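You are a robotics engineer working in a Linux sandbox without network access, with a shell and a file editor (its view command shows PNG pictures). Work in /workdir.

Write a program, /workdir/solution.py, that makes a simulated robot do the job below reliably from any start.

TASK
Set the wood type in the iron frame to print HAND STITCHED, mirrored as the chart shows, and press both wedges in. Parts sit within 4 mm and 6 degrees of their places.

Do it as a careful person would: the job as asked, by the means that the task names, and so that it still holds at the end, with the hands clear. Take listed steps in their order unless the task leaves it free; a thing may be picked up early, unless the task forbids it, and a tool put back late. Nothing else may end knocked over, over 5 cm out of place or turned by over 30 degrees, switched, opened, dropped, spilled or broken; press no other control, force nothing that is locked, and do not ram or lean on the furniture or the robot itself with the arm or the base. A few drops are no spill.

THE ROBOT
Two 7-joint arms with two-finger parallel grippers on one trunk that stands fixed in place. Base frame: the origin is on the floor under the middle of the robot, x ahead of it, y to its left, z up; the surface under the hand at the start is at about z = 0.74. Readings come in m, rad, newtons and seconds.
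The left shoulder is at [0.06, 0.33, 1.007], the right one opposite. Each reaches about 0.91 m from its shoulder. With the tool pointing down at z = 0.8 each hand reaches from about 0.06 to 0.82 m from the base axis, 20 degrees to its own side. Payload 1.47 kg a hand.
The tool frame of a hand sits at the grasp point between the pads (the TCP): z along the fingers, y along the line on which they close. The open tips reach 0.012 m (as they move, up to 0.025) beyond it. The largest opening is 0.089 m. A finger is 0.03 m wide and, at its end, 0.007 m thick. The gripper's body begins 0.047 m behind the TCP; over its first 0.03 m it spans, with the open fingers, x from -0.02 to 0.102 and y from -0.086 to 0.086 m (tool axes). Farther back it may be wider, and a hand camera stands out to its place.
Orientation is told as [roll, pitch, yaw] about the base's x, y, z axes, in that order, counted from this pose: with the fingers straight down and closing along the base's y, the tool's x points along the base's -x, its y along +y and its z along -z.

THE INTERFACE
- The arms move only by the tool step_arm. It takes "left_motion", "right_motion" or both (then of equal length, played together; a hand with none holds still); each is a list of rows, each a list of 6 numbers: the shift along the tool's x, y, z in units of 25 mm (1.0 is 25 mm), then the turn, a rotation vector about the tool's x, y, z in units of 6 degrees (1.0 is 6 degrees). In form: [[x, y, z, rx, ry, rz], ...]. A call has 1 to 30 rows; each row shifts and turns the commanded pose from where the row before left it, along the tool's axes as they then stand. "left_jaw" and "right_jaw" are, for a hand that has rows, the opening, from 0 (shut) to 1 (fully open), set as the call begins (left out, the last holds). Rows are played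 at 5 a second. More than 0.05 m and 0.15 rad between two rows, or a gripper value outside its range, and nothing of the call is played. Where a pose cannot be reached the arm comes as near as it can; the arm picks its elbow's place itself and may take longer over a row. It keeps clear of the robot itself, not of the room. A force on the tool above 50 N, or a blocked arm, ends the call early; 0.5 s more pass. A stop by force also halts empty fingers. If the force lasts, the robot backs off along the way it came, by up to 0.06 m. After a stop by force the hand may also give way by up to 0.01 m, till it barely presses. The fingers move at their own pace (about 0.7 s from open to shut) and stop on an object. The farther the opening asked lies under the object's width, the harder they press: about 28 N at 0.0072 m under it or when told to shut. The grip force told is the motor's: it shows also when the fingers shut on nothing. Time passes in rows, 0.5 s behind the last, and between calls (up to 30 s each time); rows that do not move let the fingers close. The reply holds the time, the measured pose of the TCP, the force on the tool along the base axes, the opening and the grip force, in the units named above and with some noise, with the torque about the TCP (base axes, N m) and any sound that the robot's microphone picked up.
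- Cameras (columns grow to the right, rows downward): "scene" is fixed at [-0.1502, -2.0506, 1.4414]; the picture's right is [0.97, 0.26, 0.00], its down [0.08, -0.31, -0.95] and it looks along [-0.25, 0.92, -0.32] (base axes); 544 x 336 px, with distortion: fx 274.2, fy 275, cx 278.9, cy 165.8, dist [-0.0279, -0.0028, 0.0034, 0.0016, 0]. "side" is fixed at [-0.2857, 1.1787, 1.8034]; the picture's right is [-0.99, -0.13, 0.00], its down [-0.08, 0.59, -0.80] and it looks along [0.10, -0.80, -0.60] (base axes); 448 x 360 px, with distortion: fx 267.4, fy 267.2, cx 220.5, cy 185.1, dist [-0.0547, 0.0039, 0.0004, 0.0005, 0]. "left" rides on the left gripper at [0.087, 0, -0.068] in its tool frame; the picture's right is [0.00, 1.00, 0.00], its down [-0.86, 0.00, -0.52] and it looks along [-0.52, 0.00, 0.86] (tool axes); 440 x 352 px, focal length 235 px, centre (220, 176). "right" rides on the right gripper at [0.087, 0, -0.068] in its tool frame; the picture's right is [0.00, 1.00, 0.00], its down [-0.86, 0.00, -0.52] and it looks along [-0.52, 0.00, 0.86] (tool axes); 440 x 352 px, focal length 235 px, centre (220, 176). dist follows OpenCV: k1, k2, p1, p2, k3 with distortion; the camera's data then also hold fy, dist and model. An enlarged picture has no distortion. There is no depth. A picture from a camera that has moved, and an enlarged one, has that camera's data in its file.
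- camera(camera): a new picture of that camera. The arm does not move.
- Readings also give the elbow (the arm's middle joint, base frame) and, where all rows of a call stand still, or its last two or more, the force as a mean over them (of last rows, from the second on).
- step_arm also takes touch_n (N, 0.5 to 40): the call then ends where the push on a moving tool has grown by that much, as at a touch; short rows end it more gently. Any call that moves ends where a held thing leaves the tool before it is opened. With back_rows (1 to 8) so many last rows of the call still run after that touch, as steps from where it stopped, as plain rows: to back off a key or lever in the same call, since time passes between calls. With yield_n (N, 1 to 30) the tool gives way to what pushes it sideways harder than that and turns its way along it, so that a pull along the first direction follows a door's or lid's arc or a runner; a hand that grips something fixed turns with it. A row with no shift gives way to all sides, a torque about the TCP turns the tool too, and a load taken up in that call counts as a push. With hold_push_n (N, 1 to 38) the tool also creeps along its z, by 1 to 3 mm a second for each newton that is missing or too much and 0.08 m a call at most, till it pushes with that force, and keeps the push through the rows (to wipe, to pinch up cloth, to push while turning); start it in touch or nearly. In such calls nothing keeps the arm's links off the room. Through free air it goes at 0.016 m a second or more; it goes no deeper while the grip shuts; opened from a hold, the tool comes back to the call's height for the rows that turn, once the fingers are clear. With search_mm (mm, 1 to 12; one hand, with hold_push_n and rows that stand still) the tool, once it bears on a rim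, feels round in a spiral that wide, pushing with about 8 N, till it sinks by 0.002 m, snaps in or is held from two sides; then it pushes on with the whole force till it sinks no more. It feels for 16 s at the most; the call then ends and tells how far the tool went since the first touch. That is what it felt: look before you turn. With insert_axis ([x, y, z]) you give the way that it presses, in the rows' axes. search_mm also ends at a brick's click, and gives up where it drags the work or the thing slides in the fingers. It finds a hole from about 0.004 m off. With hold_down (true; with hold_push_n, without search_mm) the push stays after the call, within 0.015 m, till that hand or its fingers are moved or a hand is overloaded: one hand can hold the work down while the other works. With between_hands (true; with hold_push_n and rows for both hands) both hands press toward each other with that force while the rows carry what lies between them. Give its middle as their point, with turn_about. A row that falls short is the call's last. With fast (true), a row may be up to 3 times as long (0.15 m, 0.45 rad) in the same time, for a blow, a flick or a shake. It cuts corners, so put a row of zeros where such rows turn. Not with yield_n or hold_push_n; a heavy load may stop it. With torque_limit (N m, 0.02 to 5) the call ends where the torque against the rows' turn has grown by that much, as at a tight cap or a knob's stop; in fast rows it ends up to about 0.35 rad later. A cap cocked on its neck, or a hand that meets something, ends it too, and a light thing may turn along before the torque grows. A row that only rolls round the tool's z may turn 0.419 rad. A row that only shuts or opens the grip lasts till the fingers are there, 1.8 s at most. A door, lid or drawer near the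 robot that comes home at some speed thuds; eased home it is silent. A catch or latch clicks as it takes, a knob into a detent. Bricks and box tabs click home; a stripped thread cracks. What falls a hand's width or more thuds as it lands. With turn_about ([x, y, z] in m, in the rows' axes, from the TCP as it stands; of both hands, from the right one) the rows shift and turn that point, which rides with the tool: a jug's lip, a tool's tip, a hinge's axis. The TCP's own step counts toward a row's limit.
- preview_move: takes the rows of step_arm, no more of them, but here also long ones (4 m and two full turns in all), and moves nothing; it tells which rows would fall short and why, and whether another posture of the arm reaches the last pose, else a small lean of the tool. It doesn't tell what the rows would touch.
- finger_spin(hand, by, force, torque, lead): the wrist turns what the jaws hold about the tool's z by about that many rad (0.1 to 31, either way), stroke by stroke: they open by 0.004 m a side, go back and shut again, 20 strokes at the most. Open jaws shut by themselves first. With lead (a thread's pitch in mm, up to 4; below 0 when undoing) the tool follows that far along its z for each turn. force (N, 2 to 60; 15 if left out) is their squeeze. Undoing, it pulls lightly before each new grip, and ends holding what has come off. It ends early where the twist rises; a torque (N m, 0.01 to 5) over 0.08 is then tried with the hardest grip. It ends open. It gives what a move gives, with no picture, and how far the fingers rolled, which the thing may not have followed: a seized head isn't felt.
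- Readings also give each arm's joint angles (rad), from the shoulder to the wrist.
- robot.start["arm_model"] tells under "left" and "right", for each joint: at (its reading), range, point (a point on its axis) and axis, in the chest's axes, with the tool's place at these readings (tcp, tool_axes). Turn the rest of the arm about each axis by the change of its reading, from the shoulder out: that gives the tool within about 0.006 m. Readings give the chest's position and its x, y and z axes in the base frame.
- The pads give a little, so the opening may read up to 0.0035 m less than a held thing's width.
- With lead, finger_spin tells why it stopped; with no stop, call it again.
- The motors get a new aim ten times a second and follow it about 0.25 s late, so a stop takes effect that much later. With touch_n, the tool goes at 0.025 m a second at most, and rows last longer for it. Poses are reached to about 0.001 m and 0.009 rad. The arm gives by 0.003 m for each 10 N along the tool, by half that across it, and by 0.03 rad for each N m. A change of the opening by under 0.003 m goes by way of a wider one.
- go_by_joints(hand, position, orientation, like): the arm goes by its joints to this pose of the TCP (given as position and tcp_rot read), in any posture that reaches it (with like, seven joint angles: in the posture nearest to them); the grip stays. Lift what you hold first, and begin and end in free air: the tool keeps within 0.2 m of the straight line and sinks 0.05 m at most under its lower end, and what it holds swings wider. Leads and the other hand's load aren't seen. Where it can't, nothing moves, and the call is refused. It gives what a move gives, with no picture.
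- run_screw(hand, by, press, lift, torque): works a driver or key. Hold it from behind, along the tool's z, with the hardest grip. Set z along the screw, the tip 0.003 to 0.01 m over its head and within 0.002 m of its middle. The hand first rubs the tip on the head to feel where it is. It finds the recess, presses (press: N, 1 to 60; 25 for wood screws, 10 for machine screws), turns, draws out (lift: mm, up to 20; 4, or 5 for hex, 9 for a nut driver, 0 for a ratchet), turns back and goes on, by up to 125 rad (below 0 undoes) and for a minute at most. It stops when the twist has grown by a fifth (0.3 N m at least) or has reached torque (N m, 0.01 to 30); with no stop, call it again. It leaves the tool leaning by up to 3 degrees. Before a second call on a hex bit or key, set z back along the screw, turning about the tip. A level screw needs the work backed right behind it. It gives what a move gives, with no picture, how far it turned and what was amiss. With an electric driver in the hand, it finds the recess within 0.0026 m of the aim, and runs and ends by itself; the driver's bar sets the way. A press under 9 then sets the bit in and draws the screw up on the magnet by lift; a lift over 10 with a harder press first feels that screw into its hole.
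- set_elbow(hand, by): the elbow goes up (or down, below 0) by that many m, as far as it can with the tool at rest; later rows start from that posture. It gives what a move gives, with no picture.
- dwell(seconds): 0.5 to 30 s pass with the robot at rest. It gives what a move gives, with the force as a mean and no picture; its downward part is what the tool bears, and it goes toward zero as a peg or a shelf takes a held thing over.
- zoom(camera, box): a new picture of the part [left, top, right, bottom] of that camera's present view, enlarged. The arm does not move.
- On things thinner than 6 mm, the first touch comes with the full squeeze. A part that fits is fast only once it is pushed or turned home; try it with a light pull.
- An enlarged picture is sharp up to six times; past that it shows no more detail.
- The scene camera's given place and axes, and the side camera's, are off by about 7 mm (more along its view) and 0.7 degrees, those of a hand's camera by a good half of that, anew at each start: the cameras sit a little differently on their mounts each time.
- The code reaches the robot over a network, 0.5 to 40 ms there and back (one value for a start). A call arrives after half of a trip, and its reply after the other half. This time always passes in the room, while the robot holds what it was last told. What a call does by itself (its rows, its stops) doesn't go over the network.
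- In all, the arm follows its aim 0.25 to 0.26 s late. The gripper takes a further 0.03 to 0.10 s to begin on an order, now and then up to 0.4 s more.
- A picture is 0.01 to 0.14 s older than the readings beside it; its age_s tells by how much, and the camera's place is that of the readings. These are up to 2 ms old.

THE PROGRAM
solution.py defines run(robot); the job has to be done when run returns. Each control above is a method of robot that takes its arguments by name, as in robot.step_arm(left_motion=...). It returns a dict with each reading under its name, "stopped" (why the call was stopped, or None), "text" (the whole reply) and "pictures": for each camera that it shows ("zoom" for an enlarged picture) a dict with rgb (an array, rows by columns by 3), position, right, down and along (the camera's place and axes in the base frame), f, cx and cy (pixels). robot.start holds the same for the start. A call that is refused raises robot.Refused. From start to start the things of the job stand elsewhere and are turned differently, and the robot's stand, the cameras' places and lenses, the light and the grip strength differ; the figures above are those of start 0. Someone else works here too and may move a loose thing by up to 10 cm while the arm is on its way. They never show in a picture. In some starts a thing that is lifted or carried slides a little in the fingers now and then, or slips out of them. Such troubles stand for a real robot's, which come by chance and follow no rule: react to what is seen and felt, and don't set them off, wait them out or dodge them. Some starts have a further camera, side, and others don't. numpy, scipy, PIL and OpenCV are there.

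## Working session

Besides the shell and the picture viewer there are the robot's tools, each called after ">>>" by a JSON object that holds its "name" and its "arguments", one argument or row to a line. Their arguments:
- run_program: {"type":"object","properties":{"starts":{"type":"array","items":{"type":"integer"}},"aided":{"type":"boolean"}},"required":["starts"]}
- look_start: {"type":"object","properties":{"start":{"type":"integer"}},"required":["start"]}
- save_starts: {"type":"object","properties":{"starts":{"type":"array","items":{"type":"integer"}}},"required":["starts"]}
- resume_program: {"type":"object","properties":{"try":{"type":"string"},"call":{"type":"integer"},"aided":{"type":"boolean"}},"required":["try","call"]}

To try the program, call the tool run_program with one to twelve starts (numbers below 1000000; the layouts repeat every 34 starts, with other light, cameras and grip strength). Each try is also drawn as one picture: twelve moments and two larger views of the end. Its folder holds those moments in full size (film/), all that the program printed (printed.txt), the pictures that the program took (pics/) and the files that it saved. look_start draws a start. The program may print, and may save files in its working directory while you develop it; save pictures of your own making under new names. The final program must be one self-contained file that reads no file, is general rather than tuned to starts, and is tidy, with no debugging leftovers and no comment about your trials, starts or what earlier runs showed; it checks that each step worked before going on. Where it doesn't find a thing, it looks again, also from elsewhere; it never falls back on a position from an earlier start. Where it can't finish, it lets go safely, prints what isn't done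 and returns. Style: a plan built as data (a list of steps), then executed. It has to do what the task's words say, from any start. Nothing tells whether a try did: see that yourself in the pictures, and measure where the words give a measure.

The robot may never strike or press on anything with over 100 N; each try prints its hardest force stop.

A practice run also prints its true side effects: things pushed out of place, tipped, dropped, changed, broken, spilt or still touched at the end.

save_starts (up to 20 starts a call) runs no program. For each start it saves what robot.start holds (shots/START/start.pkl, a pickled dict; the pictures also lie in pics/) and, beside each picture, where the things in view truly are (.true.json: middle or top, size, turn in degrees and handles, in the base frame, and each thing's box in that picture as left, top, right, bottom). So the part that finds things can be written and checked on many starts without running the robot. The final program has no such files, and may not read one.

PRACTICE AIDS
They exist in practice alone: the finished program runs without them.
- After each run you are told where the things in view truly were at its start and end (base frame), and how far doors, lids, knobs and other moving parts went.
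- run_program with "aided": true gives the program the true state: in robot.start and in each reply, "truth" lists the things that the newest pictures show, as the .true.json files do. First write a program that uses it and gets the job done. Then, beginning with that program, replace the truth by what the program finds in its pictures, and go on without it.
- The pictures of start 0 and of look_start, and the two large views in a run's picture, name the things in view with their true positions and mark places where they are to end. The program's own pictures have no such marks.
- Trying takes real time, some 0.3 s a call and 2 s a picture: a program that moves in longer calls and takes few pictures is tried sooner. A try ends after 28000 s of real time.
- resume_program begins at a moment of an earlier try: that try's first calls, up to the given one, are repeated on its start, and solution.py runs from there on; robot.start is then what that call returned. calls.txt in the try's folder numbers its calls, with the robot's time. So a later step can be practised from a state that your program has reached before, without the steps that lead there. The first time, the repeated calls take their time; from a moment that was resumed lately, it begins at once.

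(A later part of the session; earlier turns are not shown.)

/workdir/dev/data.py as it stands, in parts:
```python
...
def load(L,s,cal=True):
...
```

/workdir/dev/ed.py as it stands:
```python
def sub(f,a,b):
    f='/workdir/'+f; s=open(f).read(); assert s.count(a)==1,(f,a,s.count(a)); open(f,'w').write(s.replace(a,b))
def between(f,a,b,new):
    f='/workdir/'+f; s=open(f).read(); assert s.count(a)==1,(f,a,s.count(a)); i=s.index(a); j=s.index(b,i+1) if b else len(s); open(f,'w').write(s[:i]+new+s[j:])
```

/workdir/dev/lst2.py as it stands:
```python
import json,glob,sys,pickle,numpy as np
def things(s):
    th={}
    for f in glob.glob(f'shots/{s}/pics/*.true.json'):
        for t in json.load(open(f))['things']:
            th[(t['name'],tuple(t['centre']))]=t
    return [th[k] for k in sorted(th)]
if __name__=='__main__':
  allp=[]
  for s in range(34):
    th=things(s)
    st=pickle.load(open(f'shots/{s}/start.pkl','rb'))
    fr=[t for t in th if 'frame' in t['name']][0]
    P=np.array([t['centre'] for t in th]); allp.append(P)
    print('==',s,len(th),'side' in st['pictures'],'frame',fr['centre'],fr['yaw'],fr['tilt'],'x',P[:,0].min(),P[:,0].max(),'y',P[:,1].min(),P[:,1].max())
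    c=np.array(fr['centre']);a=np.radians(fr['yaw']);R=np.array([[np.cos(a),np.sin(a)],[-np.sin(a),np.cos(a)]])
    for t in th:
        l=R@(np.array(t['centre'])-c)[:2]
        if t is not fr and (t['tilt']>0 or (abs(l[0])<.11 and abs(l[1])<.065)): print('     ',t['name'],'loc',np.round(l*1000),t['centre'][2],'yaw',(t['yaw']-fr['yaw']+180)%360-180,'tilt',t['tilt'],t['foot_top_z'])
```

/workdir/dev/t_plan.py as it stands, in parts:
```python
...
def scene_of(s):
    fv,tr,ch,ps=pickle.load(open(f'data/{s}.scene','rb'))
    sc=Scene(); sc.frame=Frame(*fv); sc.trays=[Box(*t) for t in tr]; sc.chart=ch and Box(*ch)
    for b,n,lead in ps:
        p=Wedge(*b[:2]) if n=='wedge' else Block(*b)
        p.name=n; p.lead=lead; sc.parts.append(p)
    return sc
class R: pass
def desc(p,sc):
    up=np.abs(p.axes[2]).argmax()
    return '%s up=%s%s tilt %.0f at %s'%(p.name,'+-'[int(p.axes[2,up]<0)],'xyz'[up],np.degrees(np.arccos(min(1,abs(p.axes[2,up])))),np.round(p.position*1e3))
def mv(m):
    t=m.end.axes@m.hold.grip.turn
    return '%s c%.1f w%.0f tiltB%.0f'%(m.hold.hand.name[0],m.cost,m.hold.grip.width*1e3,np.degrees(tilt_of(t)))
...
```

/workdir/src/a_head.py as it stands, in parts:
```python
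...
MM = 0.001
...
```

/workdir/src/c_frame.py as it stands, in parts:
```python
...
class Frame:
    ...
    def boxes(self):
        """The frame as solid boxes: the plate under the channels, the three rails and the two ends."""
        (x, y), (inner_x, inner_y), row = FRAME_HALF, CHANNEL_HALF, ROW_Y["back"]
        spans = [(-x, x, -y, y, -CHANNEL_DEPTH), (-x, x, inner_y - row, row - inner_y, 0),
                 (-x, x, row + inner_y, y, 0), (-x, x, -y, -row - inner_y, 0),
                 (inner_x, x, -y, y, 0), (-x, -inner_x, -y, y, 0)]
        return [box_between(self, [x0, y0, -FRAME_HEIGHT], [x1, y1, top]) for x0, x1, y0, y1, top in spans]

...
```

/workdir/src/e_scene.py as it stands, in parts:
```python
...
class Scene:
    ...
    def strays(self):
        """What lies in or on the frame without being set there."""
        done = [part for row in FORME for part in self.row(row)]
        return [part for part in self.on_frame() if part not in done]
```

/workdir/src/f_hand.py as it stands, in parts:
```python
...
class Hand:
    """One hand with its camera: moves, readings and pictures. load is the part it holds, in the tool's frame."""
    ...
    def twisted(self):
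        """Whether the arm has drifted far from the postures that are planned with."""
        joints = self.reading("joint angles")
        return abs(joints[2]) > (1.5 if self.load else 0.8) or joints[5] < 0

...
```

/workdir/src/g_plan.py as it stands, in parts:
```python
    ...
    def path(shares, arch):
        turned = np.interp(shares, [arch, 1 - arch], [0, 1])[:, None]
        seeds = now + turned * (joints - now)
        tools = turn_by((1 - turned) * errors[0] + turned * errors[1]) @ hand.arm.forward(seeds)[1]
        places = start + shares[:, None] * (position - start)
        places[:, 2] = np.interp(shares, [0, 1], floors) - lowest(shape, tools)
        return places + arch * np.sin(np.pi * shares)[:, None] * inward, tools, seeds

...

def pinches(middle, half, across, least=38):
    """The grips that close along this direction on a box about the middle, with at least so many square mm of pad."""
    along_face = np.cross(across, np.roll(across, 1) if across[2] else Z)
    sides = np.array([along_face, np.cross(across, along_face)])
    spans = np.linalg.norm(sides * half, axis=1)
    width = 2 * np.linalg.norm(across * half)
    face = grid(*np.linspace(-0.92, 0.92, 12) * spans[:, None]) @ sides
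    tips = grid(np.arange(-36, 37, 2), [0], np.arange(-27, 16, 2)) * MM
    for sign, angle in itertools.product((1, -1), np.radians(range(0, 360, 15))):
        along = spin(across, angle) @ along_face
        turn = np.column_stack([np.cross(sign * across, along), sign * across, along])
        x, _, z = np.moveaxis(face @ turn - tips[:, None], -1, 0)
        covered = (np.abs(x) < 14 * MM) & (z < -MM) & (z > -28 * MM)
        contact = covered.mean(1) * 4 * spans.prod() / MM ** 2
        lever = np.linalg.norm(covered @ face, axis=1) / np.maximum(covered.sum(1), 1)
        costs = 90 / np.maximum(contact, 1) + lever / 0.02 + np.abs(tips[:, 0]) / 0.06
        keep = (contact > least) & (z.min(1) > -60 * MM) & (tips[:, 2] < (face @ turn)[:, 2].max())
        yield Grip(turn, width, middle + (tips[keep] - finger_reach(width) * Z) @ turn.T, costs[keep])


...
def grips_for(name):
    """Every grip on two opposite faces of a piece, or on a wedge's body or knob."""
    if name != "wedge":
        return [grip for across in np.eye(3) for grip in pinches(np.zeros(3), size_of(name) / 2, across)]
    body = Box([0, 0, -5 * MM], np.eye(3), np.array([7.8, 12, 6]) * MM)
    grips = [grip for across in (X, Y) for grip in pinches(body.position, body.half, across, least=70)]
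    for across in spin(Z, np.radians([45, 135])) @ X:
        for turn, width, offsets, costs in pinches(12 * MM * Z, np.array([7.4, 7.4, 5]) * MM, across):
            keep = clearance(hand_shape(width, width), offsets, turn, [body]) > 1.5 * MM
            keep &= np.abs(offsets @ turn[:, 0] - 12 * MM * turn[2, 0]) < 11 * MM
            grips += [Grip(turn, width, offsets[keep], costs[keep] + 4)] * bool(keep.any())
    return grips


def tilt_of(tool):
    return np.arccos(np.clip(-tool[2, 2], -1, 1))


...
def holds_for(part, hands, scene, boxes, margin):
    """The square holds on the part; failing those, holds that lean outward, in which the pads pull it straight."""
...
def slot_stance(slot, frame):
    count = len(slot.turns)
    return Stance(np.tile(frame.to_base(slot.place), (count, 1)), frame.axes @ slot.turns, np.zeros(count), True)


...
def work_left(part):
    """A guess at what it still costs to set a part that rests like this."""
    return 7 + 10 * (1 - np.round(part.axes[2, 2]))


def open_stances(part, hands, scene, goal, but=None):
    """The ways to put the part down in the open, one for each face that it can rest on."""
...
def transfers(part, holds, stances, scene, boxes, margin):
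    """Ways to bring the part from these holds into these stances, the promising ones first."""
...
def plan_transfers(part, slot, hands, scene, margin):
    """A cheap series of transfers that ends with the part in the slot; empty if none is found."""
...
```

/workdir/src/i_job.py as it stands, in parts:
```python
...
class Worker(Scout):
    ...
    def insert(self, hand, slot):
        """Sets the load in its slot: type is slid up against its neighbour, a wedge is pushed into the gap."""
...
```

```bash
cd /workdir; cat > /tmp/t.py <<'E'
import sys,time; sys.path.insert(0,'/workdir/dev')
from t_plan import *
s=9; sc=scene_of(s); r=R(); r.start=pickle.load(open(f'shots/{s}/start.pkl','rb')); hands=[Hand(r,n) for n in('left','right')]
w=[p for p in sc.parts if p.name=='wedge' and abs(p.axes[2,2])<.5][0]; print(desc(w,sc),w.axes)
sc.parts=[p for p in sc.parts if p not in sc.strays()]
def info(w):
  hs=holds_for(w,hands,sc,sc.boxes(but=w0),1.2*MM)
  for h in hs: 
    if h.opening-h.grip.width>.006: print('  ',h.hand.name,'w%.0f'%(h.grip.width*1e3),'tilt %.0f'%np.degrees(tilt_of(w.axes@h.grip.turn)),'up tilt %.0f'%np.degrees(tilt_of(h.grip.turn)),len(h.grip.offsets),'%.1f'%h.grip.costs.min())
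  st=open_stances(w,hands,sc,sc.frame.position,but=w0)
  ms=list(itertools.islice(transfers(w,hs,st,sc,sc.boxes(but=w0),1.2*MM),8))
  for m in ms: print(mv(m),desc(m.end,sc))
  return ms
w0=w
ms=info(w); info(ms[0].end)
E
python /tmp/t.py; grep -n "plan <wedge" runs/016_start12/log.txt | cut -c1-330
```

```text
wedge up=-x tilt 0 at [ 593. -118.  749.] [[ 0.    1.   -0.06]
 [ 0.   -0.06 -1.  ]
 [-1.    0.   -0.  ]]
   left w24 tilt 0 up tilt 90 54 1.3
   right w24 tilt 0 up tilt 90 54 1.2
   right w24 tilt 15 up tilt 75 25 1.6
   right w24 tilt 30 up tilt 60 11 2.5
   right w24 tilt 45 up tilt 45 5 4.2
   left w24 tilt 30 up tilt 120 5 2.8
   right w24 tilt 30 up tilt 120 5 2.8
   left w24 tilt 15 up tilt 105 25 1.6
   right w24 tilt 15 up tilt 105 25 1.6
   left w24 tilt 0 up tilt 90 54 1.3
   right w24 tilt 0 up tilt 90 54 1.2
   right w24 tilt 15 up tilt 75 25 1.6
   left w24 tilt 60 up tilt 150 10 4.7
   left w24 tilt 45 up tilt 135 13 3.3
   right w24 tilt 45 up tilt 135 13 3.3
   left w24 tilt 30 up tilt 120 14 2.4
   right w24 tilt 30 up tilt 120 14 2.4
   left w24 tilt 15 up tilt 105 25 1.6
   right w24 tilt 15 up tilt 105 25 1.6
r c6.8 w24 tiltB0 wedge up=-x tilt 0 at [465. -80. 748.]
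r c7.0 w24 tiltB0 wedge up=-x tilt 0 at [465. -80. 748.]
l c6.5 w24 tiltB0 wedge up=-x tilt 0 at [555. 325. 764.]
l c6.5 w24 tiltB0 wedge up=-x tilt 0 at [555. 325. 764.]
r c7.9 w24 tiltB15 wedge up=-x tilt 0 at [465. -80. 748.]
r c7.9 w24 tiltB15 wedge up=-x tilt 0 at [465. -80. 748.]
l c7.2 w24 tiltB15 wedge up=-x tilt 0 at [555. 325. 764.]
r c7.5 w24 tiltB15 wedge up=-x tilt 0 at [465. -80. 748.]
   left w24 tilt 0 up tilt 90 39 0.9
   right w24 tilt 0 up tilt 90 39 0.9
   left w24 tilt 15 up tilt 75 20 1.4
   right w24 tilt 15 up tilt 75 20 2.0
   left w24 tilt 30 up tilt 60 11 2.2
   right w24 tilt 30 up tilt 60 11 2.8
   left w24 tilt 45 up tilt 45 9 3.2
   right w24 tilt 45 up tilt 45 9 3.2
   left w24 tilt 30 up tilt 120 5 2.9
   right w24 tilt 30 up tilt 120 5 2.9
   left w24 tilt 15 up tilt 105 20 1.4
   right w24 tilt 15 up tilt 105 20 1.4
   left w24 tilt 0 up tilt 90 39 0.9
   right w24 tilt 0 up tilt 90 39 0.9
   left w24 tilt 15 up tilt 75 20 1.4
   right w24 tilt 15 up tilt 75 20 2.0
   left w24 tilt 30 up tilt 60 11 2.2
   right w24 tilt 30 up tilt 60 11 2.8
   left w24 tilt 30 up tilt 120 9 2.9
   right w24 tilt 30 up tilt 120 9 3.4
   left w24 tilt 15 up tilt 105 20 1.4
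   right w24 tilt 15 up tilt 105 20 1.7
l c5.6 w24 tiltB0 wedge up=-x tilt 0 at [555. 325. 764.]
r c5.7 w24 tiltB0 wedge up=-x tilt 0 at [465. -80. 748.]
l c5.7 w24 tiltB0 wedge up=-x tilt 0 at [465. -80. 748.]
r c5.7 w24 tiltB0 wedge up=-x tilt 0 at [465. -80. 748.]
l c6.4 w24 tiltB15 wedge up=-x tilt 0 at [465. -80. 748.]
l c6.4 w24 tiltB15 wedge up=-x tilt 0 at [465. -80. 748.]
l c6.4 w24 tiltB15 wedge up=-x tilt 0 at [555. 325. 764.]
r c6.4 w24 tiltB15 wedge up=-x tilt 0 at [465. -80. 748.]
421: 873.1 #985  plan <wedge +z t0 [ 741.1 -249.4  773.6] yaw57 cr0.62 ld0> m1.2 {right c5.9 w24 tiltB0 FINAL [604.  59. 764.]} cpu 0.8
```

```bash
cd /workdir; grep -h "transfer <wedge [+-][xy]" runs/01[4-9]*/log.txt | cut -c1-250; python - <<'E'
import sys; sys.path.insert(0,'/workdir/dev')
from lst2 import things
for s in range(34):
    o=[(x['name'].replace('letter ','').replace(' block',''),x.get('tilt')) for x in things(s) if ('wedge' in x['name'] and (x.get('tilt') or 0)>5) or ('block' in x['name'] and (x.get('tilt') or 0)>120)]
    if o: print(s,o)
E
grep -A14 "transfer <wedge [+-][xy]" runs/017_start114/log.txt | cut -c1-200
```

```text
 171.7 #285  transfer <wedge +y t17 [ 569.7 -127.7  762.8] yaw-73 cr0.69 ld0> {right c9.4 w16 tiltB15 stage [ 525. -395.  773.]}
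1024.8 #958  transfer <wedge -x t0 [ 593.1 -117.6  748.5] yaw-3 cr0.64 ld0> {right c4.5 w24 tiltB0 stage [465.  -5. 748.]} wedge (place 9 from the right in the front row)
1056.5 #978  transfer <wedge -x t0 [463.6  -6.4 748. ] yaw-90 cr0.77 ld0> {left c12.5 w24 tiltB30 stage [465.  -5. 757.]} wedge (place 9 from the right in the front row)
 154.2 #267  transfer <wedge -x t30 [587.3 -90.8 760.6] yaw91 cr0.69 ld0> {left c12.6 w24 tiltB60 stage [450. -35. 757.]}
 682.2 #691  transfer <wedge -x t0 [ 595.3 -450.1  748.3] yaw45 cr0.65 ld0> {right c6.4 w24 tiltB0 stage [480. -65. 748.]} wedge (place 9 from the right in the front row)
 710.8 #708  transfer <wedge -x t0 [480.5 -63.9 748. ] yaw-90 cr0.88 ld0> {left c13.1 w24 tiltB30 stage [615. 220. 773.]} wedge (place 9 from the right in the front row)
 141.9 #267  transfer <wedge -x t30 [587.4 -91.4 760.4] yaw90 cr0.74 ld0> {right c7.8 w24 tiltB0 stage [ 555. -395.  764.]}
3 [('brass wedge', 73)]
8 [('brass wedge', 60)]
9 [('brass wedge', 90)]
12 [('brass wedge', 90)]
18 [('brass wedge', 6)]
27 [('sprig', 180)]
 682.2 #691  transfer <wedge -x t0 [ 595.3 -450.1  748.3] yaw45 cr0.65 ld0> {right c6.4 w24 tiltB0 stage [480. -65. 748.]} wedge (place 9 from the right in the front row)
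 688.4 #694      confirm True <wedge -x t0 [ 594.9 -449.8  748.3] yaw45 cr0.92 ld0> moved [-0.4  0.2  0. ] 0.4 deg local  
 693.5 #697    picked True opening 24.2 F [ 0.2 -1.   0.8]
 702.9 #702    held sh [-0.7  0.3 -0.1] turn -1 cr 0.86 
 702.9 #702    lower right {right c6.4 w24 tiltB0 stage [480. -65. 748.]}
 707.8 #704        move 9 {'touch_n': 3.5} [  37.3 -111.7   -8.3] F [-0.3  0.1  0.9] stopped in row 9 (right hand): the force on the tool changed by as much as 
 707.8 #704      release right <wedge -x t0 [480. -65. 748.] yaw-90 cr0.65 ld0>
 710.8 #708        confirm True <wedge -x t0 [480.5 -63.9 748. ] yaw-90 cr0.88 ld0> moved [ 0.   0.2 -0. ] 0.2 deg local  
 710.8 #708  plan <wedge -x t0 [480.5 -63.9 748. ] yaw-90 cr0.88 ld0> m1.2 {left c13.1 w24 tiltB30 stage [615. 220. 773.]} {left c5.8 w24 tiltB0 FINAL [555.  52. 764.]} cpu 1.4
 710.8 #708  transfer <wedge -x t0 [480.5 -63.9 748. ] yaw-90 cr0.88 ld0> {left c13.1 w24 tiltB30 stage [615. 220. 773.]} wedge (place 9 from the right in the front row)
 722.7 #714      confirm True <wedge -x t0 [479.6 -64.7 748. ] yaw-90 cr0.77 ld0> moved [-0.9 -0.9 -0. ] 0.1 deg local  
 728.1 #717    picked True opening 23.9 F [-1.5 -0.2  1.2]
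 734.9 #721    held sh [-0.7 -0.4  0.2] turn 0 cr 0.82 
 734.9 #721    lower left {left c13.1 w24 tiltB30 stage [615. 220. 773.]}
 739.7 #723        move 9 {'touch_n': 3.5} [-229.3   54.4   17.4] F [ 0.1 -0.7  0. ] stopped in row 9 (left hand): the force on the tool changed by as much as w
 739.7 #723      release left <wedge +z t0 [615. 220. 773.] yaw-90 cr0.88 ld0>
 742.7 #727        confirm True <wedge +z t0 [614.8 218.2 773. ] yaw-90 cr0.95 ld0> moved [-0.4 -1.4  0. ] 0.1 deg local  
 742.7 #727  plan <wedge +z t0 [614.8 218.2 773. ] yaw-90 cr0.95 ld0> m1.2 {left c5.8 w24 tiltB0 FINAL [555.  52. 764.]} cpu 0.4
 742.7 #727  transfer <wedge +z t0 [614.8 218.2 773. ] yaw-90 cr0.95 ld0> {left c5.8 w24 tiltB0 FINAL [555.  52. 764.]} wedge (place 9 from the right in the front row)
 752.5 #733      confirm True <wedge +z t0 [614.4 218.8 773. ] yaw-90 cr0.88 ld0> moved [-0.4  0.5 -0. ] 0.0 deg local  
 757.6 #736    picked True opening 24.0 F [ 1.  -0.8  0. ]
 761.3 #740    held sh [-0.6 -0.4 -0.3] turn -0 cr 0.90 
 761.3 #740    frame [0.98 0.64 0.07] share 0.76
 761.3 #740    frame [0.98 0.64 0.07] share 0.76
```

```bash
cd /workdir; cat > /tmp/e1.py <<'E'
import sys; sys.path.insert(0,'/workdir/dev')
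from ed import *
f='src/g_plan.py'
sub(f,'''def pinches(middle, half, across, least=38):
    """The grips that close along this direction on a box about the middle, with at least so many square mm of pad."""
''','''def pinches(middle, half, across, wanted=0):
    """The grips that close along this direction on a box about the middle.

    Those with less than the wanted square mm of pad on the box are costly.
    """
''')
sub(f,'+ np.abs(tips[:, 0]) / 0.06\n','+ np.abs(tips[:, 0]) / 0.06 + 7 * (contact < wanted)\n')
sub(f,'keep = (contact > least)','keep = (contact > 38)')
sub(f,'across, least=70)','across, wanted=70)')
E
python /tmp/e1.py; python dev/t_plan.py 1 3 9 12 18 > /tmp/plan_new.txt; grep "NO PLAN\|transfers\|==\| wedge" /tmp/plan_new.txt | cut -c1-200
```

```text
== start 1 frame [0.66 0.03 4.71] strays ['sprig up=+z tilt 24 at [586.  16. 763.]']
  NO PLAN C (place 5 from the right in the front row) [] 0.0s
   wedge up=+z tilt 0 at [ 649. -251.  774.]  | r c11.6 w15 tiltB15 1.9s
   wedge up=+z tilt 0 at [ 475. -334.  758.]  | r c11.8 w15 tiltB15 0.7s
  transfers 19 cpu 15
== start 3 frame [ 0.54 -0.1   0.23] strays ['I up=+z tilt 0 at [515. -59. 769.]', 'wedge up=+y tilt 17 at [ 570. -128.  763.]']
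   aside wedge up=+y tilt 17 at [ 570. -128.  763.] 44 r c9.3 w16 tiltB15
  transfers 21 cpu 9
== start 9 frame [0.6  0.02 4.67] strays ['H up=+z tilt 37 at [577.  62. 764.]', 'C up=-x tilt 36 at [576. -25. 761.]']
  NO PLAN wedge (place 9 from the right in the front row) [('wedge up=-x tilt 0 at [ 593. -118.  749.]', np.False_, 36)] 12.0s
  transfers 18 cpu 30
== start 12 frame [ 0.59 -0.01  4.83] strays ['E up=+z tilt 0 at [562.   4. 759.]', 'N up=+z tilt 33 at [604.  49. 764.]']
   wedge up=-x tilt 0 at [ 595. -449.  748.]  | r c6.4 w24 tiltB0 ; l c20.1 w24 tiltB30 ; l c5.7 w24 tiltB0 7.9s
  transfers 20 cpu 22
== start 18 frame [0.58 0.02 4.82] strays ['H up=+z tilt 0 at [620.  96. 769.]', 'C up=+z tilt 0 at [528.  87. 769.]', 'I up=+z tilt 17 at [556.  40. 764.]', 'I up=+z tilt 18 at [555.  45. 764.]', 'we
   aside wedge up=+z tilt 6 at [610.  -0. 770.] 148 l c5.8 w16 tiltB0
  NO PLAN S (place 1 from the right in the front row) [] 0.0s
  transfers 22 cpu 10
```

```bash
cd /workdir; cat > /tmp/e1.py <<'E'
import sys; sys.path.insert(0,'/workdir/dev')
from ed import *
f='src/g_plan.py'
between(f,'def plan_transfers(',None,'''def plan_transfers(part, slot, hands, scene, margin):
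    """A cheap series of transfers that ends with the part in the slot; empty if none is found."""
    boxes, goal = scene.boxes(but=part), slot_stance(slot, scene.frame)
    order = itertools.count()
    queue, tried = [(0, next(order), part, [])], set()
    while queue and len(tried) < 14:
        _, _, state, moves = heapq.heappop(queue)
        if moves and moves[-1].final:
            return moves
        posed = tuple(np.round(np.r_[state.position / 0.1, state.axes.ravel() * 3]))
        if moves and posed in tried:
            continue
        tried.add(posed if moves else None)
        holds = holds_for(state, hands, scene, boxes, margin)
        found = list(itertools.islice(transfers(state, holds, [goal], scene, boxes, margin), 5))
        if min((move.cost for move in found), default=np.inf) > 10:
            stances = open_stances(state, hands, scene, goal.positions[0], but=part)
            if len(moves) > 0 and state.axes[2] @ ([part] + [move.end for move in moves])[-2].axes[2] > 0.99:
                stances = [stance for stance in stances if stance.axes[0, 2] @ state.axes[2] < 0.99]
            found += itertools.islice(transfers(state, holds, stances, scene, boxes, margin), 5)
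        for move in found:
            cost = sum(step.cost for step in moves + [move]) + (0 if move.final else 1.3 * work_left(move.end))
            heapq.heappush(queue, (cost, next(order), move.end, moves + [move]))
    return next((moves for *_, moves in sorted(queue) if moves[-1].final), [])


''')
E
python /tmp/e1.py; python dev/t_plan.py > /tmp/plan_new2.txt; grep "NO PLAN\|transfers\|;" /tmp/plan_new2.txt | cut -c1-200
```

```text
   N up=+z tilt 0 at [774. -22. 752.]  | l c7.8 w24 tiltB30 ; l c4.9 w24 tiltB0 0.8s
   D up=+z tilt 0 at [812. 250. 753.]  | l c5.9 w24 tiltB15 ; l c4.5 w24 tiltB0 1.3s
   T up=+y tilt 0 at [577.  68. 752.]  | r c9.3 w18 tiltB60 ; l c4.7 w24 tiltB0 2.1s
  NO PLAN C (place 5 from the right in the front row) [] 0.0s
   D up=+z tilt 0 at [737.  83. 752.]  | l c5.0 w19 tiltB15 ; l c4.5 w24 tiltB0 1.0s
  transfers 19 cpu 15
   N up=+z tilt 0 at [ 716. -383.  752.]  | r c4.7 w24 tiltB0 ; r c4.6 w24 tiltB0 0.9s
   sprig up=-y tilt 0 at [ 428. -191.  752.]  | l c12.0 w58 tiltB60 ; r c3.9 w24 tiltB0 1.0s
   T up=+x tilt 0 at [426. -41. 749.]  | r c9.6 w24 tiltB30 ; r c4.6 w24 tiltB0 1.1s
   D up=+z tilt 0 at [712. 321. 752.]  | l c4.5 w19 tiltB15 ; l c4.5 w24 tiltB0 0.5s
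  transfers 21 cpu 10
   S up=+x tilt 0 at [ 636. -123.  749.]  | r c4.5 w23 tiltB0 ; l c9.8 w24 tiltB30 ; r c4.1 w17 tiltB0 1.1s
   wedge up=-x tilt 0 at [ 593. -118.  749.]  | r c4.5 w24 tiltB0 ; l c19.5 w24 tiltB30 ; l c5.7 w24 tiltB0 3.8s
  transfers 21 cpu 12
   A up=-x tilt 0 at [460. 448. 751.]  | l c9.5 w24 tiltB45 ; l c4.6 w24 tiltB0 0.7s
   H up=+z tilt 0 at [483. 354. 753.]  | l c5.3 w21 tiltB0 ; l c4.5 w24 tiltB0 1.0s
  transfers 20 cpu 8
   A up=+z tilt 0 at [764. 365. 752.]  | l c6.8 w24 tiltB0 ; l c4.5 w24 tiltB0 0.9s
   I up=-x tilt 0 at [526.  89. 746.]  | l c11.7 w24 tiltB30 ; r c5.6 w24 tiltB0 0.9s
  NO PLAN E (place 7 from the right in the front row) [] 0.0s
   wedge up=+z tilt 0 at [ 507. -256.  773.]  | r c4.5 w16 tiltB0 ; l c5.7 w24 tiltB0 2.0s
  transfers 21 cpu 9
   I up=+z tilt 0 at [651. 119. 752.]  | l c5.8 w24 tiltB0 ; l c5.6 w24 tiltB0 1.0s
   wedge up=-x tilt 0 at [ 595. -449.  748.]  | r c6.4 w24 tiltB0 ; l c20.1 w24 tiltB30 ; l c5.7 w24 tiltB0 1.4s
  transfers 20 cpu 8
  NO PLAN S (place 1 from the right in the front row) [] 0.0s
   T up=+x tilt 0 at [ 627. -116.  749.]  | r c5.1 w23 tiltB0 ; l c9.7 w24 tiltB30 ; r c4.6 w24 tiltB0 1.1s
   H up=+z tilt 0 at [373. 318. 752.]  | l c4.2 w21 tiltB0 ; r c4.5 w24 tiltB0 0.6s
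  transfers 22 cpu 9
   H up=+z tilt 0 at [713. 308. 768.]  | l c5.1 w21 tiltB0 ; r c4.5 w21 tiltB0 2.9s
   sprig up=-y tilt 0 at [774. -45. 752.]  | r c7.6 w58 tiltB15 ; r c12.4 w58 tiltB60 ; l c4.1 w24 tiltB0 1.4s
   T up=+z tilt 0 at [ 811. -136.  752.]  | r c6.2 w18 tiltB30 ; r c4.8 w24 tiltB0 0.6s
   H up=-z tilt 0 at [658. 116. 753.]  | l c5.0 w21 tiltB0 ; l c8.8 w21 tiltB30 ; l c8.6 w21 tiltB30 ; l c4.7 w24 tiltB0 1.7s
  transfers 23 cpu 12
   A up=+z tilt 0 at [708. 268. 768.]  | l c4.4 w20 tiltB0 ; r c4.5 w24 tiltB0 0.9s
   N up=+z tilt 0 at [ 614. -483.  752.]  | r c3.8 w20 tiltB0 ; r c4.8 w24 tiltB0 0.6s
   sprig up=-z tilt 0 at [ 586. -126.  752.]  | r c9.0 w24 tiltB60 ; r c8.5 w24 tiltB45 ; r c7.7 w24 tiltB15 1.4s
   I up=+z tilt 0 at [726. 221. 768.]  | l c4.5 w24 tiltB0 ; r c5.6 w24 tiltB0 0.8s
   E up=+y tilt 0 at [778. -67. 752.]  | r c5.7 w16 tiltB15 ; l c8.8 w16 tiltB60 ; r c5.0 w24 tiltB0 1.3s
  transfers 23 cpu 14
   N up=-y tilt 0 at [672. -53. 753.]  | r c4.7 w20 tiltB0 ; r c8.9 w20 tiltB60 ; r c4.8 w24 tiltB0 1.3s
   H up=+z tilt 0 at [467. 444. 752.]  | l c4.6 w21 tiltB0 ; l c4.5 w24 tiltB0 0.8s
  transfers 19 cpu 8
   sprig up=+z tilt 0 at [ 695. -268.  768.]  | r c4.0 w24 tiltB0 ; l c3.9 w24 tiltB0 0.9s
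   T up=+y tilt 0 at [644. -70. 752.]  | r c9.2 w18 tiltB60 ; l c4.7 w24 tiltB0 1.0s
   H up=+z tilt 0 at [821. 367. 752.]  | l c6.1 w21 tiltB30 ; l c4.6 w24 tiltB0 0.6s
  transfers 22 cpu 9
  transfers 19 cpu 6
```

```bash
cd /workdir; cat > /tmp/e1.py <<'E'
import sys; sys.path.insert(0,'/workdir/dev')
from ed import *
f='src/g_plan.py'
between(f,'def plan_transfers(',None,'''def plan_transfers(part, slot, hands, scene, margin):
    """A cheap series of transfers that ends with the part in the slot; empty if none is found.

    The part is shifted at most once before each turn onto another face.
    """
    def same_face_up(axes, other):
        return axes[2] @ other[2] > 0.99

    boxes, goal = scene.boxes(but=part), slot_stance(slot, scene.frame)
    order = itertools.count()
    queue, tried = [(0, next(order), part, False, [])], set()
    while queue and len(tried) < 14:
        _, _, state, shifted, moves = heapq.heappop(queue)
        if moves and moves[-1].final:
            return moves
        posed = bool(moves), *np.round(state.position / 0.1), *np.round(state.axes.ravel() * 3)
        if posed in tried:
            continue
        tried.add(posed)
        holds = holds_for(state, hands, scene, boxes, margin)
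        found = list(itertools.islice(transfers(state, holds, [goal], scene, boxes, margin), 5))
        if min((move.cost for move in found), default=np.inf) > 10:
            stances = [stance for stance in open_stances(state, hands, scene, goal.positions[0], but=part)
                       if not (shifted and same_face_up(stance.axes[0], state.axes))]
            found += itertools.islice(transfers(state, holds, stances, scene, boxes, margin), 5)
        for move in found:
            cost = sum(step.cost for step in moves + [move]) + (0 if move.final else 1.3 * work_left(move.end))
            heapq.heappush(queue, (cost, next(order), move.end, same_face_up(move.end.axes, state.axes),
                                   moves + [move]))
    return next((moves for *_, moves in sorted(queue) if moves[-1].final), [])


''')
sub('src/f_hand.py','return abs(joints[2]) > (1.5 if self.load else 0.8) or joints[5] < 0','return joints[5] < 0 or (abs(joints[2]) > 0.8 and not self.load)')
E
python /tmp/e1.py; python dev/t_plan.py 9 23 | grep "NO PLAN\|transfers\|;" | cut -c1-200; sh dev/mk.sh; python -c "import solution"; rm -rf __pycache__ track.txt; df -h /workdir | tail -1
```

```text
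   S up=+x tilt 0 at [ 636. -123.  749.]  | r c4.5 w23 tiltB0 ; l c9.8 w24 tiltB30 ; r c4.1 w17 tiltB0 1.3s
   wedge up=-x tilt 0 at [ 593. -118.  749.]  | r c4.5 w24 tiltB0 ; l c19.5 w24 tiltB30 ; l c5.7 w24 tiltB0 3.5s
  transfers 21 cpu 14
   H up=+z tilt 0 at [713. 308. 768.]  | l c5.1 w21 tiltB0 ; r c4.5 w21 tiltB0 2.9s
   sprig up=-y tilt 0 at [774. -45. 752.]  | r c7.6 w58 tiltB15 ; r c12.4 w58 tiltB60 ; l c4.1 w24 tiltB0 1.5s
   T up=+z tilt 0 at [ 811. -136.  752.]  | r c6.2 w18 tiltB30 ; r c4.8 w24 tiltB0 0.6s
   H up=-z tilt 0 at [658. 116. 753.]  | l c5.0 w21 tiltB0 ; l c8.8 w21 tiltB30 ; l c8.6 w21 tiltB30 ; l c4.7 w24 tiltB0 1.7s
  transfers 23 cpu 12
2414 solution.py
/dev/vda        252G  3.7G   78G   5% /
```

>>> {"name": "run_program", "arguments": {
  "starts": [205,207,213,221,227,228,226]
}}

```text
start 205: the program ran to its end; ended at 855 s after 788 calls; force stops 0; side effects: none; picture: runs/020_start205/film.png
truly, at the start (base frame, m): iron type frame middle [0.655, 0.03, 0.748], turned -90.0 degrees; letter h block middle [0.541, 0.397, 0.768], turned -179.0 degrees; letter a block middle [0.695, 0.349, 0.768], turned 21.0 degrees; letter n block middle [0.773, -0.023, 0.752], turned 171.0 degrees; letter d block middle [0.736, 0.082, 0.752], turned 45.0 degrees; sprig block middle [0.585, 0.015, 0.763], turned -19.0 degrees; letter s block middle [0.666, -0.206, 0.768], turned 93.0 degrees; letter t block middle [0.522, -0.011, 0.752], turned 48.0 degrees; letter i block middle [0.626, 0.274, 0.768], turned -16.0 degrees; letter t block middle [0.576, 0.067, 0.752], turned -97.0 degrees; letter c block middle [0.726, -0.006, 0.749], turned -59.0 degrees; letter h block middle [0.56, -0.03, 0.752], turned -176.0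 degrees; letter e block middle [0.644, 0.149, 0.752], turned -146.0 degrees; letter d block middle [0.811, 0.249, 0.752], turned 167.0 degrees; brass wedge middle [0.649, -0.252, 0.773], turned -103.0 degrees; brass wedge middle [0.474, -0.335, 0.757], turned 175.0 degrees
truly, at the end (base frame, m): iron type frame middle [0.655, 0.03, 0.748], turned -90.0 degrees; letter h block middle [0.631, 0.044, 0.759], turned -90.0 degrees; letter a block middle [0.679, -0.016, 0.759], turned -90.0 degrees; letter n block middle [0.679, 0.003, 0.759], turned -90.0 degrees; letter d block middle [0.679, 0.023, 0.759], turned -90.0 degrees; sprig block middle [0.679, 0.061, 0.759], turned -90.0 degrees; letter s block middle [0.631, -0.039, 0.759], turned -90.0 degrees; letter t block middle [0.631, -0.022, 0.759], turned -90.0 degrees; letter i block middle [0.631, -0.008, 0.759], turned -90.0 degrees; letter t block middle [0.631, 0.007, 0.759], turned -90.0 degrees; letter c block middle [0.631, 0.025, 0.759], turned -90.0 degrees; letter h block middle [0.679, -0.037, 0.759], turned -90.0 degrees; letter e block middle [0.631, 0.063, 0.759], turned -90.0 degrees; letter d block middle [0.631, 0.08, 0.759], turned -90.0 degrees; brass wedge middle [0.679, 0.1, 0.764], turned -90.0 degrees; brass wedge middle [0.631, 0.1, 0.764], turned 90.0 degrees
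The type is set and both wedges are pressed in.

start 207: the program ran to its end; ended at 933 s after 960 calls; force stops 0; side effects: none; picture: runs/020_start207/film.png
truly, at the start (base frame, m): iron type frame middle [0.539, -0.103, 0.748], turned 13.0 degrees; letter h block middle [0.666, 0.122, 0.768], turned -61.0 degrees; letter a block middle [0.507, 0.249, 0.768], turned -84.0 degrees; letter n block middle [0.716, -0.384, 0.752], turned 18.0 degrees; letter d block middle [0.436, 0.295, 0.768], turned -113.0 degrees; sprig block middle [0.429, -0.191, 0.752], turned 120.0 degrees; letter s block middle [0.668, -0.181, 0.752], turned 45.0 degrees; letter t block middle [0.427, -0.041, 0.749], turned -77.0 degrees; letter i block middle [0.515, -0.059, 0.769], turned -106.0 degrees; letter t block middle [0.505, -0.297, 0.768], turned 14.0 degrees; letter c block middle [0.616, 0.027, 0.752], turned -165.0 degrees; letter h block middle [0.706, 0.076, 0.752], turned -131.0 degrees; letter e block middle [0.611, 0.184, 0.768], turned -143.0 degrees; letter d block middle [0.712, 0.32, 0.752], turned -91.0 degrees; brass wedge middle [0.57, -0.128, 0.762], turned -163.0 degrees; brass wedge middle [0.412, -0.398, 0.773], turned 150.0 degrees
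truly, at the end (base frame, m): iron type frame middle [0.539, -0.103, 0.748], turned 13.0 degrees; letter h block middle [0.599, -0.065, 0.759], turned 13.0 degrees; letter a block middle [0.579, -0.069, 0.759], turned 13.0 degrees; letter n block middle [0.559, -0.074, 0.759], turned 13.0 degrees; letter d block middle [0.54, -0.079, 0.759], turned 13.0 degrees; sprig block middle [0.502, -0.087, 0.759], turned 13.0 degrees; letter t block middle [0.567, -0.121, 0.759], turned 13.0 degrees; letter i block middle [0.581, -0.118, 0.759], turned 13.0 degrees; letter c block middle [0.55, -0.125, 0.759], turned 13.0 degrees; letter h block middle [0.53, -0.129, 0.759], turned 13.0 degrees; letter e block middle [0.512, -0.134, 0.759], turned 13.0 degrees; letter d block middle [0.495, -0.138, 0.759], turned 13.0 degrees; brass wedge middle [0.465, -0.096, 0.764], turned -167.0 degrees; brass wedge middle [0.476, -0.142, 0.764], turned -167.0 degrees; wedge parts board middle [0.539, -0.361, 0.75], turned -87.0 degrees; letter r block middle [0.627, -0.427, 0.768], turned -87.0 degrees
While trying to set D (place 4 from the right in the back row): D slipped out of the fingers
While trying to set T (place 2 from the right in the front row): T is not where it was
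While trying to set H (place 6 from the right in the front row): H slipped out of the fingers
The type is set and both wedges are pressed in.

start 213: the program ran to its end; ended at 824 s after 796 calls; force stops 0; side effects: none; picture: runs/020_start213/film.png
truly, at the start (base frame, m): iron type frame middle [0.599, 0.021, 0.748], turned -92.0 degrees; letter h block middle [0.576, 0.062, 0.763], turned 84.0 degrees; letter a block middle [0.748, 0.331, 0.768], turned 150.0 degrees; letter n block middle [0.754, 0.068, 0.752], turned -159.0 degrees; letter d block middle [0.504, 0.076, 0.752], turned -72.0 degrees; sprig block middle [0.544, 0.138, 0.752], turned -165.0 degrees; letter s block middle [0.636, -0.123, 0.748], turned 119.0 degrees; letter t block middle [0.434, -0.029, 0.752], turned 26.0 degrees; letter i block middle [0.451, 0.09, 0.752], turned -30.0 degrees; letter t block middle [0.687, 0.01, 0.752], turned 178.0 degrees; letter c block middle [0.575, -0.025, 0.761], turned -1.0 degrees; letter h block middle [0.511, 0.457, 0.752], turned -88.0 degrees; letter e block middle [0.63, 0.242, 0.768], turned 167.0 degrees; letter d block middle [0.69, 0.05, 0.752], turned -66.0 degrees; brass wedge middle [0.593, -0.118, 0.748], turned 86.0 degrees; brass wedge middle [0.492, -0.024, 0.757], turned 171.0 degrees
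truly, at the end (base frame, m): iron type frame middle [0.599, 0.021, 0.748], turned -92.0 degrees; letter h block middle [0.576, 0.036, 0.759], turned -92.0 degrees; letter a block middle [0.622, -0.026, 0.759], turned -92.0 degrees; letter n block middle [0.623, -0.006, 0.759], turned -92.0 degrees; letter d block middle [0.623, 0.013, 0.759], turned -93.0 degrees; sprig block middle [0.625, 0.052, 0.759], turned -92.0 degrees; letter s block middle [0.573, -0.047, 0.759], turned -92.0 degrees; letter t block middle [0.573, -0.03, 0.759], turned -92.0 degrees; letter i block middle [0.573, -0.015, 0.759], turned -92.0 degrees; letter t block middle [0.574, -0.001, 0.759], turned -92.0 degrees; letter c block middle [0.575, 0.017, 0.759], turned -92.0 degrees; letter h block middle [0.621, -0.047, 0.759], turned -92.0 degrees; letter e block middle [0.577, 0.055, 0.759], turned -92.0 degrees; letter d block middle [0.577, 0.074, 0.759], turned -93.0 degrees; brass wedge middle [0.578, 0.092, 0.764], turned -93.0 degrees; brass wedge middle [0.626, 0.09, 0.764], turned -93.0 degrees
The type is set and both wedges are pressed in.

start 221: the program ran to its end; ended at 966 s after 938 calls; force stops 0; side effects: none; picture: runs/020_start221/film.png
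truly, at the start (base frame, m): iron type frame middle [0.676, -0.032, 0.748], turned -88.0 degrees; letter h block middle [0.697, 0.065, 0.769], turned -146.0 degrees; letter a block middle [0.587, 0.358, 0.768], turned 83.0 degrees; letter n block middle [0.492, -0.139, 0.752], turned -74.0 degrees; letter d block middle [0.588, 0.123, 0.752], turned 80.0 degrees; sprig block middle [0.529, -0.453, 0.752], turned -101.0 degrees; letter s block middle [0.718, -0.039, 0.769], turned -109.0 degrees; letter t block middle [0.47, -0.21, 0.752], turned -109.0 degrees; letter i block middle [0.522, 0.191, 0.768], turned 99.0 degrees; letter t block middle [0.652, -0.092, 0.761], turned -2.0 degrees; letter c block middle [0.806, 0.374, 0.752], turned -1.0 degrees; letter h block middle [0.591, -0.087, 0.75], turned 110.0 degrees; letter e block middle [0.541, 0.349, 0.768], turned 59.0 degrees; letter d block middle [0.644, 0.276, 0.768], turned -70.0 degrees; brass wedge middle [0.639, -0.245, 0.773], turned 75.0 degrees; brass wedge middle [0.603, -0.327, 0.773], turned -100.0 degrees
truly, at the end (base frame, m): iron type frame middle [0.676, -0.032, 0.748], turned -88.0 degrees; letter h block middle [0.702, -0.098, 0.759], turned -88.0 degrees; letter a block middle [0.702, -0.078, 0.759], turned -88.0 degrees; letter n block middle [0.7, -0.058, 0.759], turned -88.0 degrees; letter d block middle [0.7, -0.038, 0.759], turned -88.0 degrees; sprig block middle [0.698, 0.0, 0.759], turned -88.0 degrees; letter s block middle [0.655, -0.102, 0.759], turned -88.0 degrees; letter t block middle [0.653, -0.056, 0.759], turned -88.0 degrees; letter c block middle [0.652, -0.038, 0.759], turned -88.0 degrees; letter h block middle [0.651, -0.019, 0.759], turned -88.0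 degrees; letter e block middle [0.651, 0.0, 0.759], turned -88.0 degrees; letter d block middle [0.65, 0.018, 0.759], turned -88.0 degrees; brass wedge middle [0.649, 0.037, 0.764], turned 92.0 degrees; brass wedge middle [0.697, 0.039, 0.764], turned 92.0 degrees; wedge parts board middle [0.645, -0.295, 0.75], turned -90.0 degrees; letter k block middle [0.573, 0.186, 0.768], turned -94.0 degrees
While trying to set S (place 1 from the right in the front row): the fingers stopped 0 mm apart, which does not fit S
While trying to set E (place 7 from the right in the front row): E slipped out of the fingers
The type is set and both wedges are pressed in.

start 227: the program ran to its end; ended at 1168 s after 1089 calls; force stops 0; side effects: none; picture: runs/020_start227/film.png
truly, at the start (base frame, m): iron type frame middle [0.671, -0.006, 0.748], turned -74.0 degrees; letter h block middle [0.713, 0.308, 0.768], turned 42.0 degrees; letter a block middle [0.741, 0.218, 0.768], turned -16.0 degrees; letter n block middle [0.682, -0.336, 0.768], turned -110.0 degrees; letter d block middle [0.538, 0.029, 0.752], turned 119.0 degrees; sprig block middle [0.774, -0.044, 0.752], turned -64.0 degrees; letter s block middle [0.765, -0.346, 0.768], turned -70.0 degrees; letter t block middle [0.811, -0.136, 0.752], turned -46.0 degrees; letter i block middle [0.686, 0.2, 0.768], turned -173.0 degrees; letter t block middle [0.585, -0.248, 0.768], turned 94.0 degrees; letter c block middle [0.525, 0.218, 0.768], turned 150.0 degrees; letter h block middle [0.658, 0.116, 0.752], turned -163.0 degrees; letter e block middle [0.588, 0.302, 0.768], turned 73.0 degrees; letter d block middle [0.637, 0.017, 0.761], turned 16.0 degrees; brass wedge middle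 [0.492, -0.056, 0.757], turned 105.0 degrees; brass wedge middle [0.571, -0.313, 0.773], turned -135.0 degrees
truly, at the end (base frame, m): iron type frame middle [0.671, -0.006, 0.748], turned -74.0 degrees; letter h block middle [0.712, -0.064, 0.759], turned -74.0 degrees; letter a block middle [0.707, -0.044, 0.759], turned -74.0 degrees; letter d block middle [0.634, 0.037, 0.759], turned -75.0 degrees; sprig block middle [0.686, 0.031, 0.759], turned -74.0 degrees; letter s block middle [0.666, -0.079, 0.759], turned -74.0 degrees; letter t block middle [0.662, -0.063, 0.759], turned -74.0 degrees; letter i block middle [0.657, -0.049, 0.759], turned -74.0 degrees; letter t block middle [0.654, -0.035, 0.759], turned -74.0 degrees; letter c block middle [0.649, -0.018, 0.759], turned -74.0 degrees; letter h block middle [0.644, 0.001, 0.759], turned -74.0 degrees; letter e block middle [0.638, 0.019, 0.759], turned -74.0 degrees; letter d block middle [0.695, -0.007, 0.759], turned -74.0 degrees; brass wedge middle [0.675, 0.068, 0.764], turned 106.0 degrees; brass wedge middle [0.629, 0.055, 0.764], turned -74.0 degrees; wedge parts board middle [0.636, -0.338, 0.75], turned -87.0 degrees
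While trying to set wedge (place 9 from the right in the front row): wedge slipped out of the fingers
The type is set and both wedges are pressed in.

start 228: the program ran to its end; ended at 853 s after 798 calls; force stops 0; side effects: none; picture: runs/020_start228/film.png
truly, at the start (base frame, m): iron type frame middle [0.668, 0.008, 0.748], turned -93.0 degrees; letter h block middle [0.77, 0.361, 0.768], turned 112.0 degrees; letter a block middle [0.597, 0.299, 0.768], turned 29.0 degrees; letter n block middle [0.497, -0.048, 0.752], turned -179.0 degrees; letter d block middle [0.545, 0.448, 0.752], turned 90.0 degrees; sprig block middle [0.661, 0.063, 0.769], turned 56.0 degrees; letter s block middle [0.672, -0.339, 0.768], turned 15.0 degrees; letter t block middle [0.805, -0.044, 0.752], turned 132.0 degrees; letter i block middle [0.496, 0.071, 0.752], turned 104.0 degrees; letter t block middle [0.538, -0.207, 0.768], turned 82.0 degrees; letter c block middle [0.711, 0.027, 0.769], turned -14.0 degrees; letter h block middle [0.637, -0.088, 0.769], turned 168.0 degrees; letter e block middle [0.682, 0.165, 0.752], turned 159.0 degrees; letter d block middle [0.562, 0.151, 0.752], turned -146.0 degrees; brass wedge middle [0.63, -0.007, 0.774], turned 115.0 degrees; brass wedge middle [0.482, -0.294, 0.757], turned 4.0 degrees
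truly, at the end (base frame, m): iron type frame middle [0.668, 0.008, 0.748], turned -93.0 degrees; letter h block middle [0.645, 0.024, 0.759], turned -93.0 degrees; letter a block middle [0.689, -0.04, 0.759], turned -93.0 degrees; letter n block middle [0.69, -0.02, 0.759], turned -93.0 degrees; letter d block middle [0.691, -0.001, 0.759], turned -93.0 degrees; sprig block middle [0.693, 0.038, 0.759], turned -93.0 degrees; letter s block middle [0.639, -0.06, 0.759], turned -93.0 degrees; letter t block middle [0.643, -0.014, 0.759], turned -93.0 degrees; letter i block middle [0.642, -0.028, 0.759], turned -93.0 degrees; letter t block middle [0.64, -0.043, 0.759], turned -93.0 degrees; letter c block middle [0.644, 0.004, 0.759], turned -93.0 degrees; letter h block middle [0.687, -0.061, 0.759], turned -93.0 degrees; letter e block middle [0.646, 0.043, 0.759], turned -93.0 degrees; letter d block middle [0.647, 0.06, 0.759], turned -94.0 degrees; brass wedge middle [0.696, 0.076, 0.764], turned -93.0 degrees; brass wedge middle [0.648, 0.079, 0.764], turned -94.0 degrees
The type is set and both wedges are pressed in.

start 226: the program ran to its end; ended at 782 s after 761 calls; force stops 0; side effects: none; picture: runs/020_start226/film.png
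truly, at the start (base frame, m): iron type frame middle [0.644, 0.138, 0.748], turned -89.0 degrees; letter h block middle [0.474, 0.465, 0.752], turned 37.0 degrees; letter a block middle [0.816, 0.396, 0.752], turned 1.0 degrees; letter n block middle [0.732, 0.016, 0.752], turned 38.0 degrees; letter d block middle [0.758, 0.236, 0.752], turned 98.0 degrees; sprig block middle [0.623, 0.054, 0.769], turned 98.0 degrees; letter s block middle [0.478, -0.069, 0.752], turned -169.0 degrees; letter t block middle [0.611, -0.296, 0.752], turned -113.0 degrees; letter i block middle [0.623, 0.147, 0.759], turned -7.0 degrees; letter t block middle [0.549, 0.136, 0.752], turned -79.0 degrees; letter c block middle [0.597, 0.184, 0.769], turned 177.0 degrees; letter h block middle [0.673, 0.452, 0.768], turned 91.0 degrees; letter e block middle [0.544, 0.549, 0.752], turned -117.0 degrees; letter d block middle [0.576, 0.107, 0.749], turned -164.0 degrees; brass wedge middle [0.784, 0.106, 0.757], turned 156.0 degrees; brass wedge middle [0.51, -0.171, 0.773], turned -175.0 degrees
truly, at the end (base frame, m): iron type frame middle [0.644, 0.138, 0.748], turned -89.0 degrees; letter h block middle [0.62, 0.152, 0.759], turned -89.0 degrees; letter a block middle [0.669, 0.092, 0.759], turned -89.0 degrees; letter n block middle [0.668, 0.112, 0.759], turned -89.0 degrees; letter d block middle [0.668, 0.131, 0.759], turned -89.0 degrees; sprig block middle [0.667, 0.17, 0.759], turned -89.0 degrees; letter s block middle [0.621, 0.068, 0.759], turned -89.0 degrees; letter t block middle [0.621, 0.114, 0.759], turned -89.0 degrees; letter i block middle [0.62, 0.1, 0.759], turned -89.0 degrees; letter t block middle [0.621, 0.085, 0.759], turned -89.0 degrees; letter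 c block middle [0.62, 0.132, 0.759], turned -89.0 degrees; letter h block middle [0.67, 0.071, 0.759], turned -89.0 degrees; letter e block middle [0.619, 0.17, 0.759], turned -89.0 degrees; letter d block middle [0.619, 0.188, 0.759], turned -89.0 degrees; brass wedge middle [0.618, 0.207, 0.764], turned 92.0 degrees; brass wedge middle [0.666, 0.208, 0.764], turned -89.0 degrees
The type is set and both wedges are pressed in.
```

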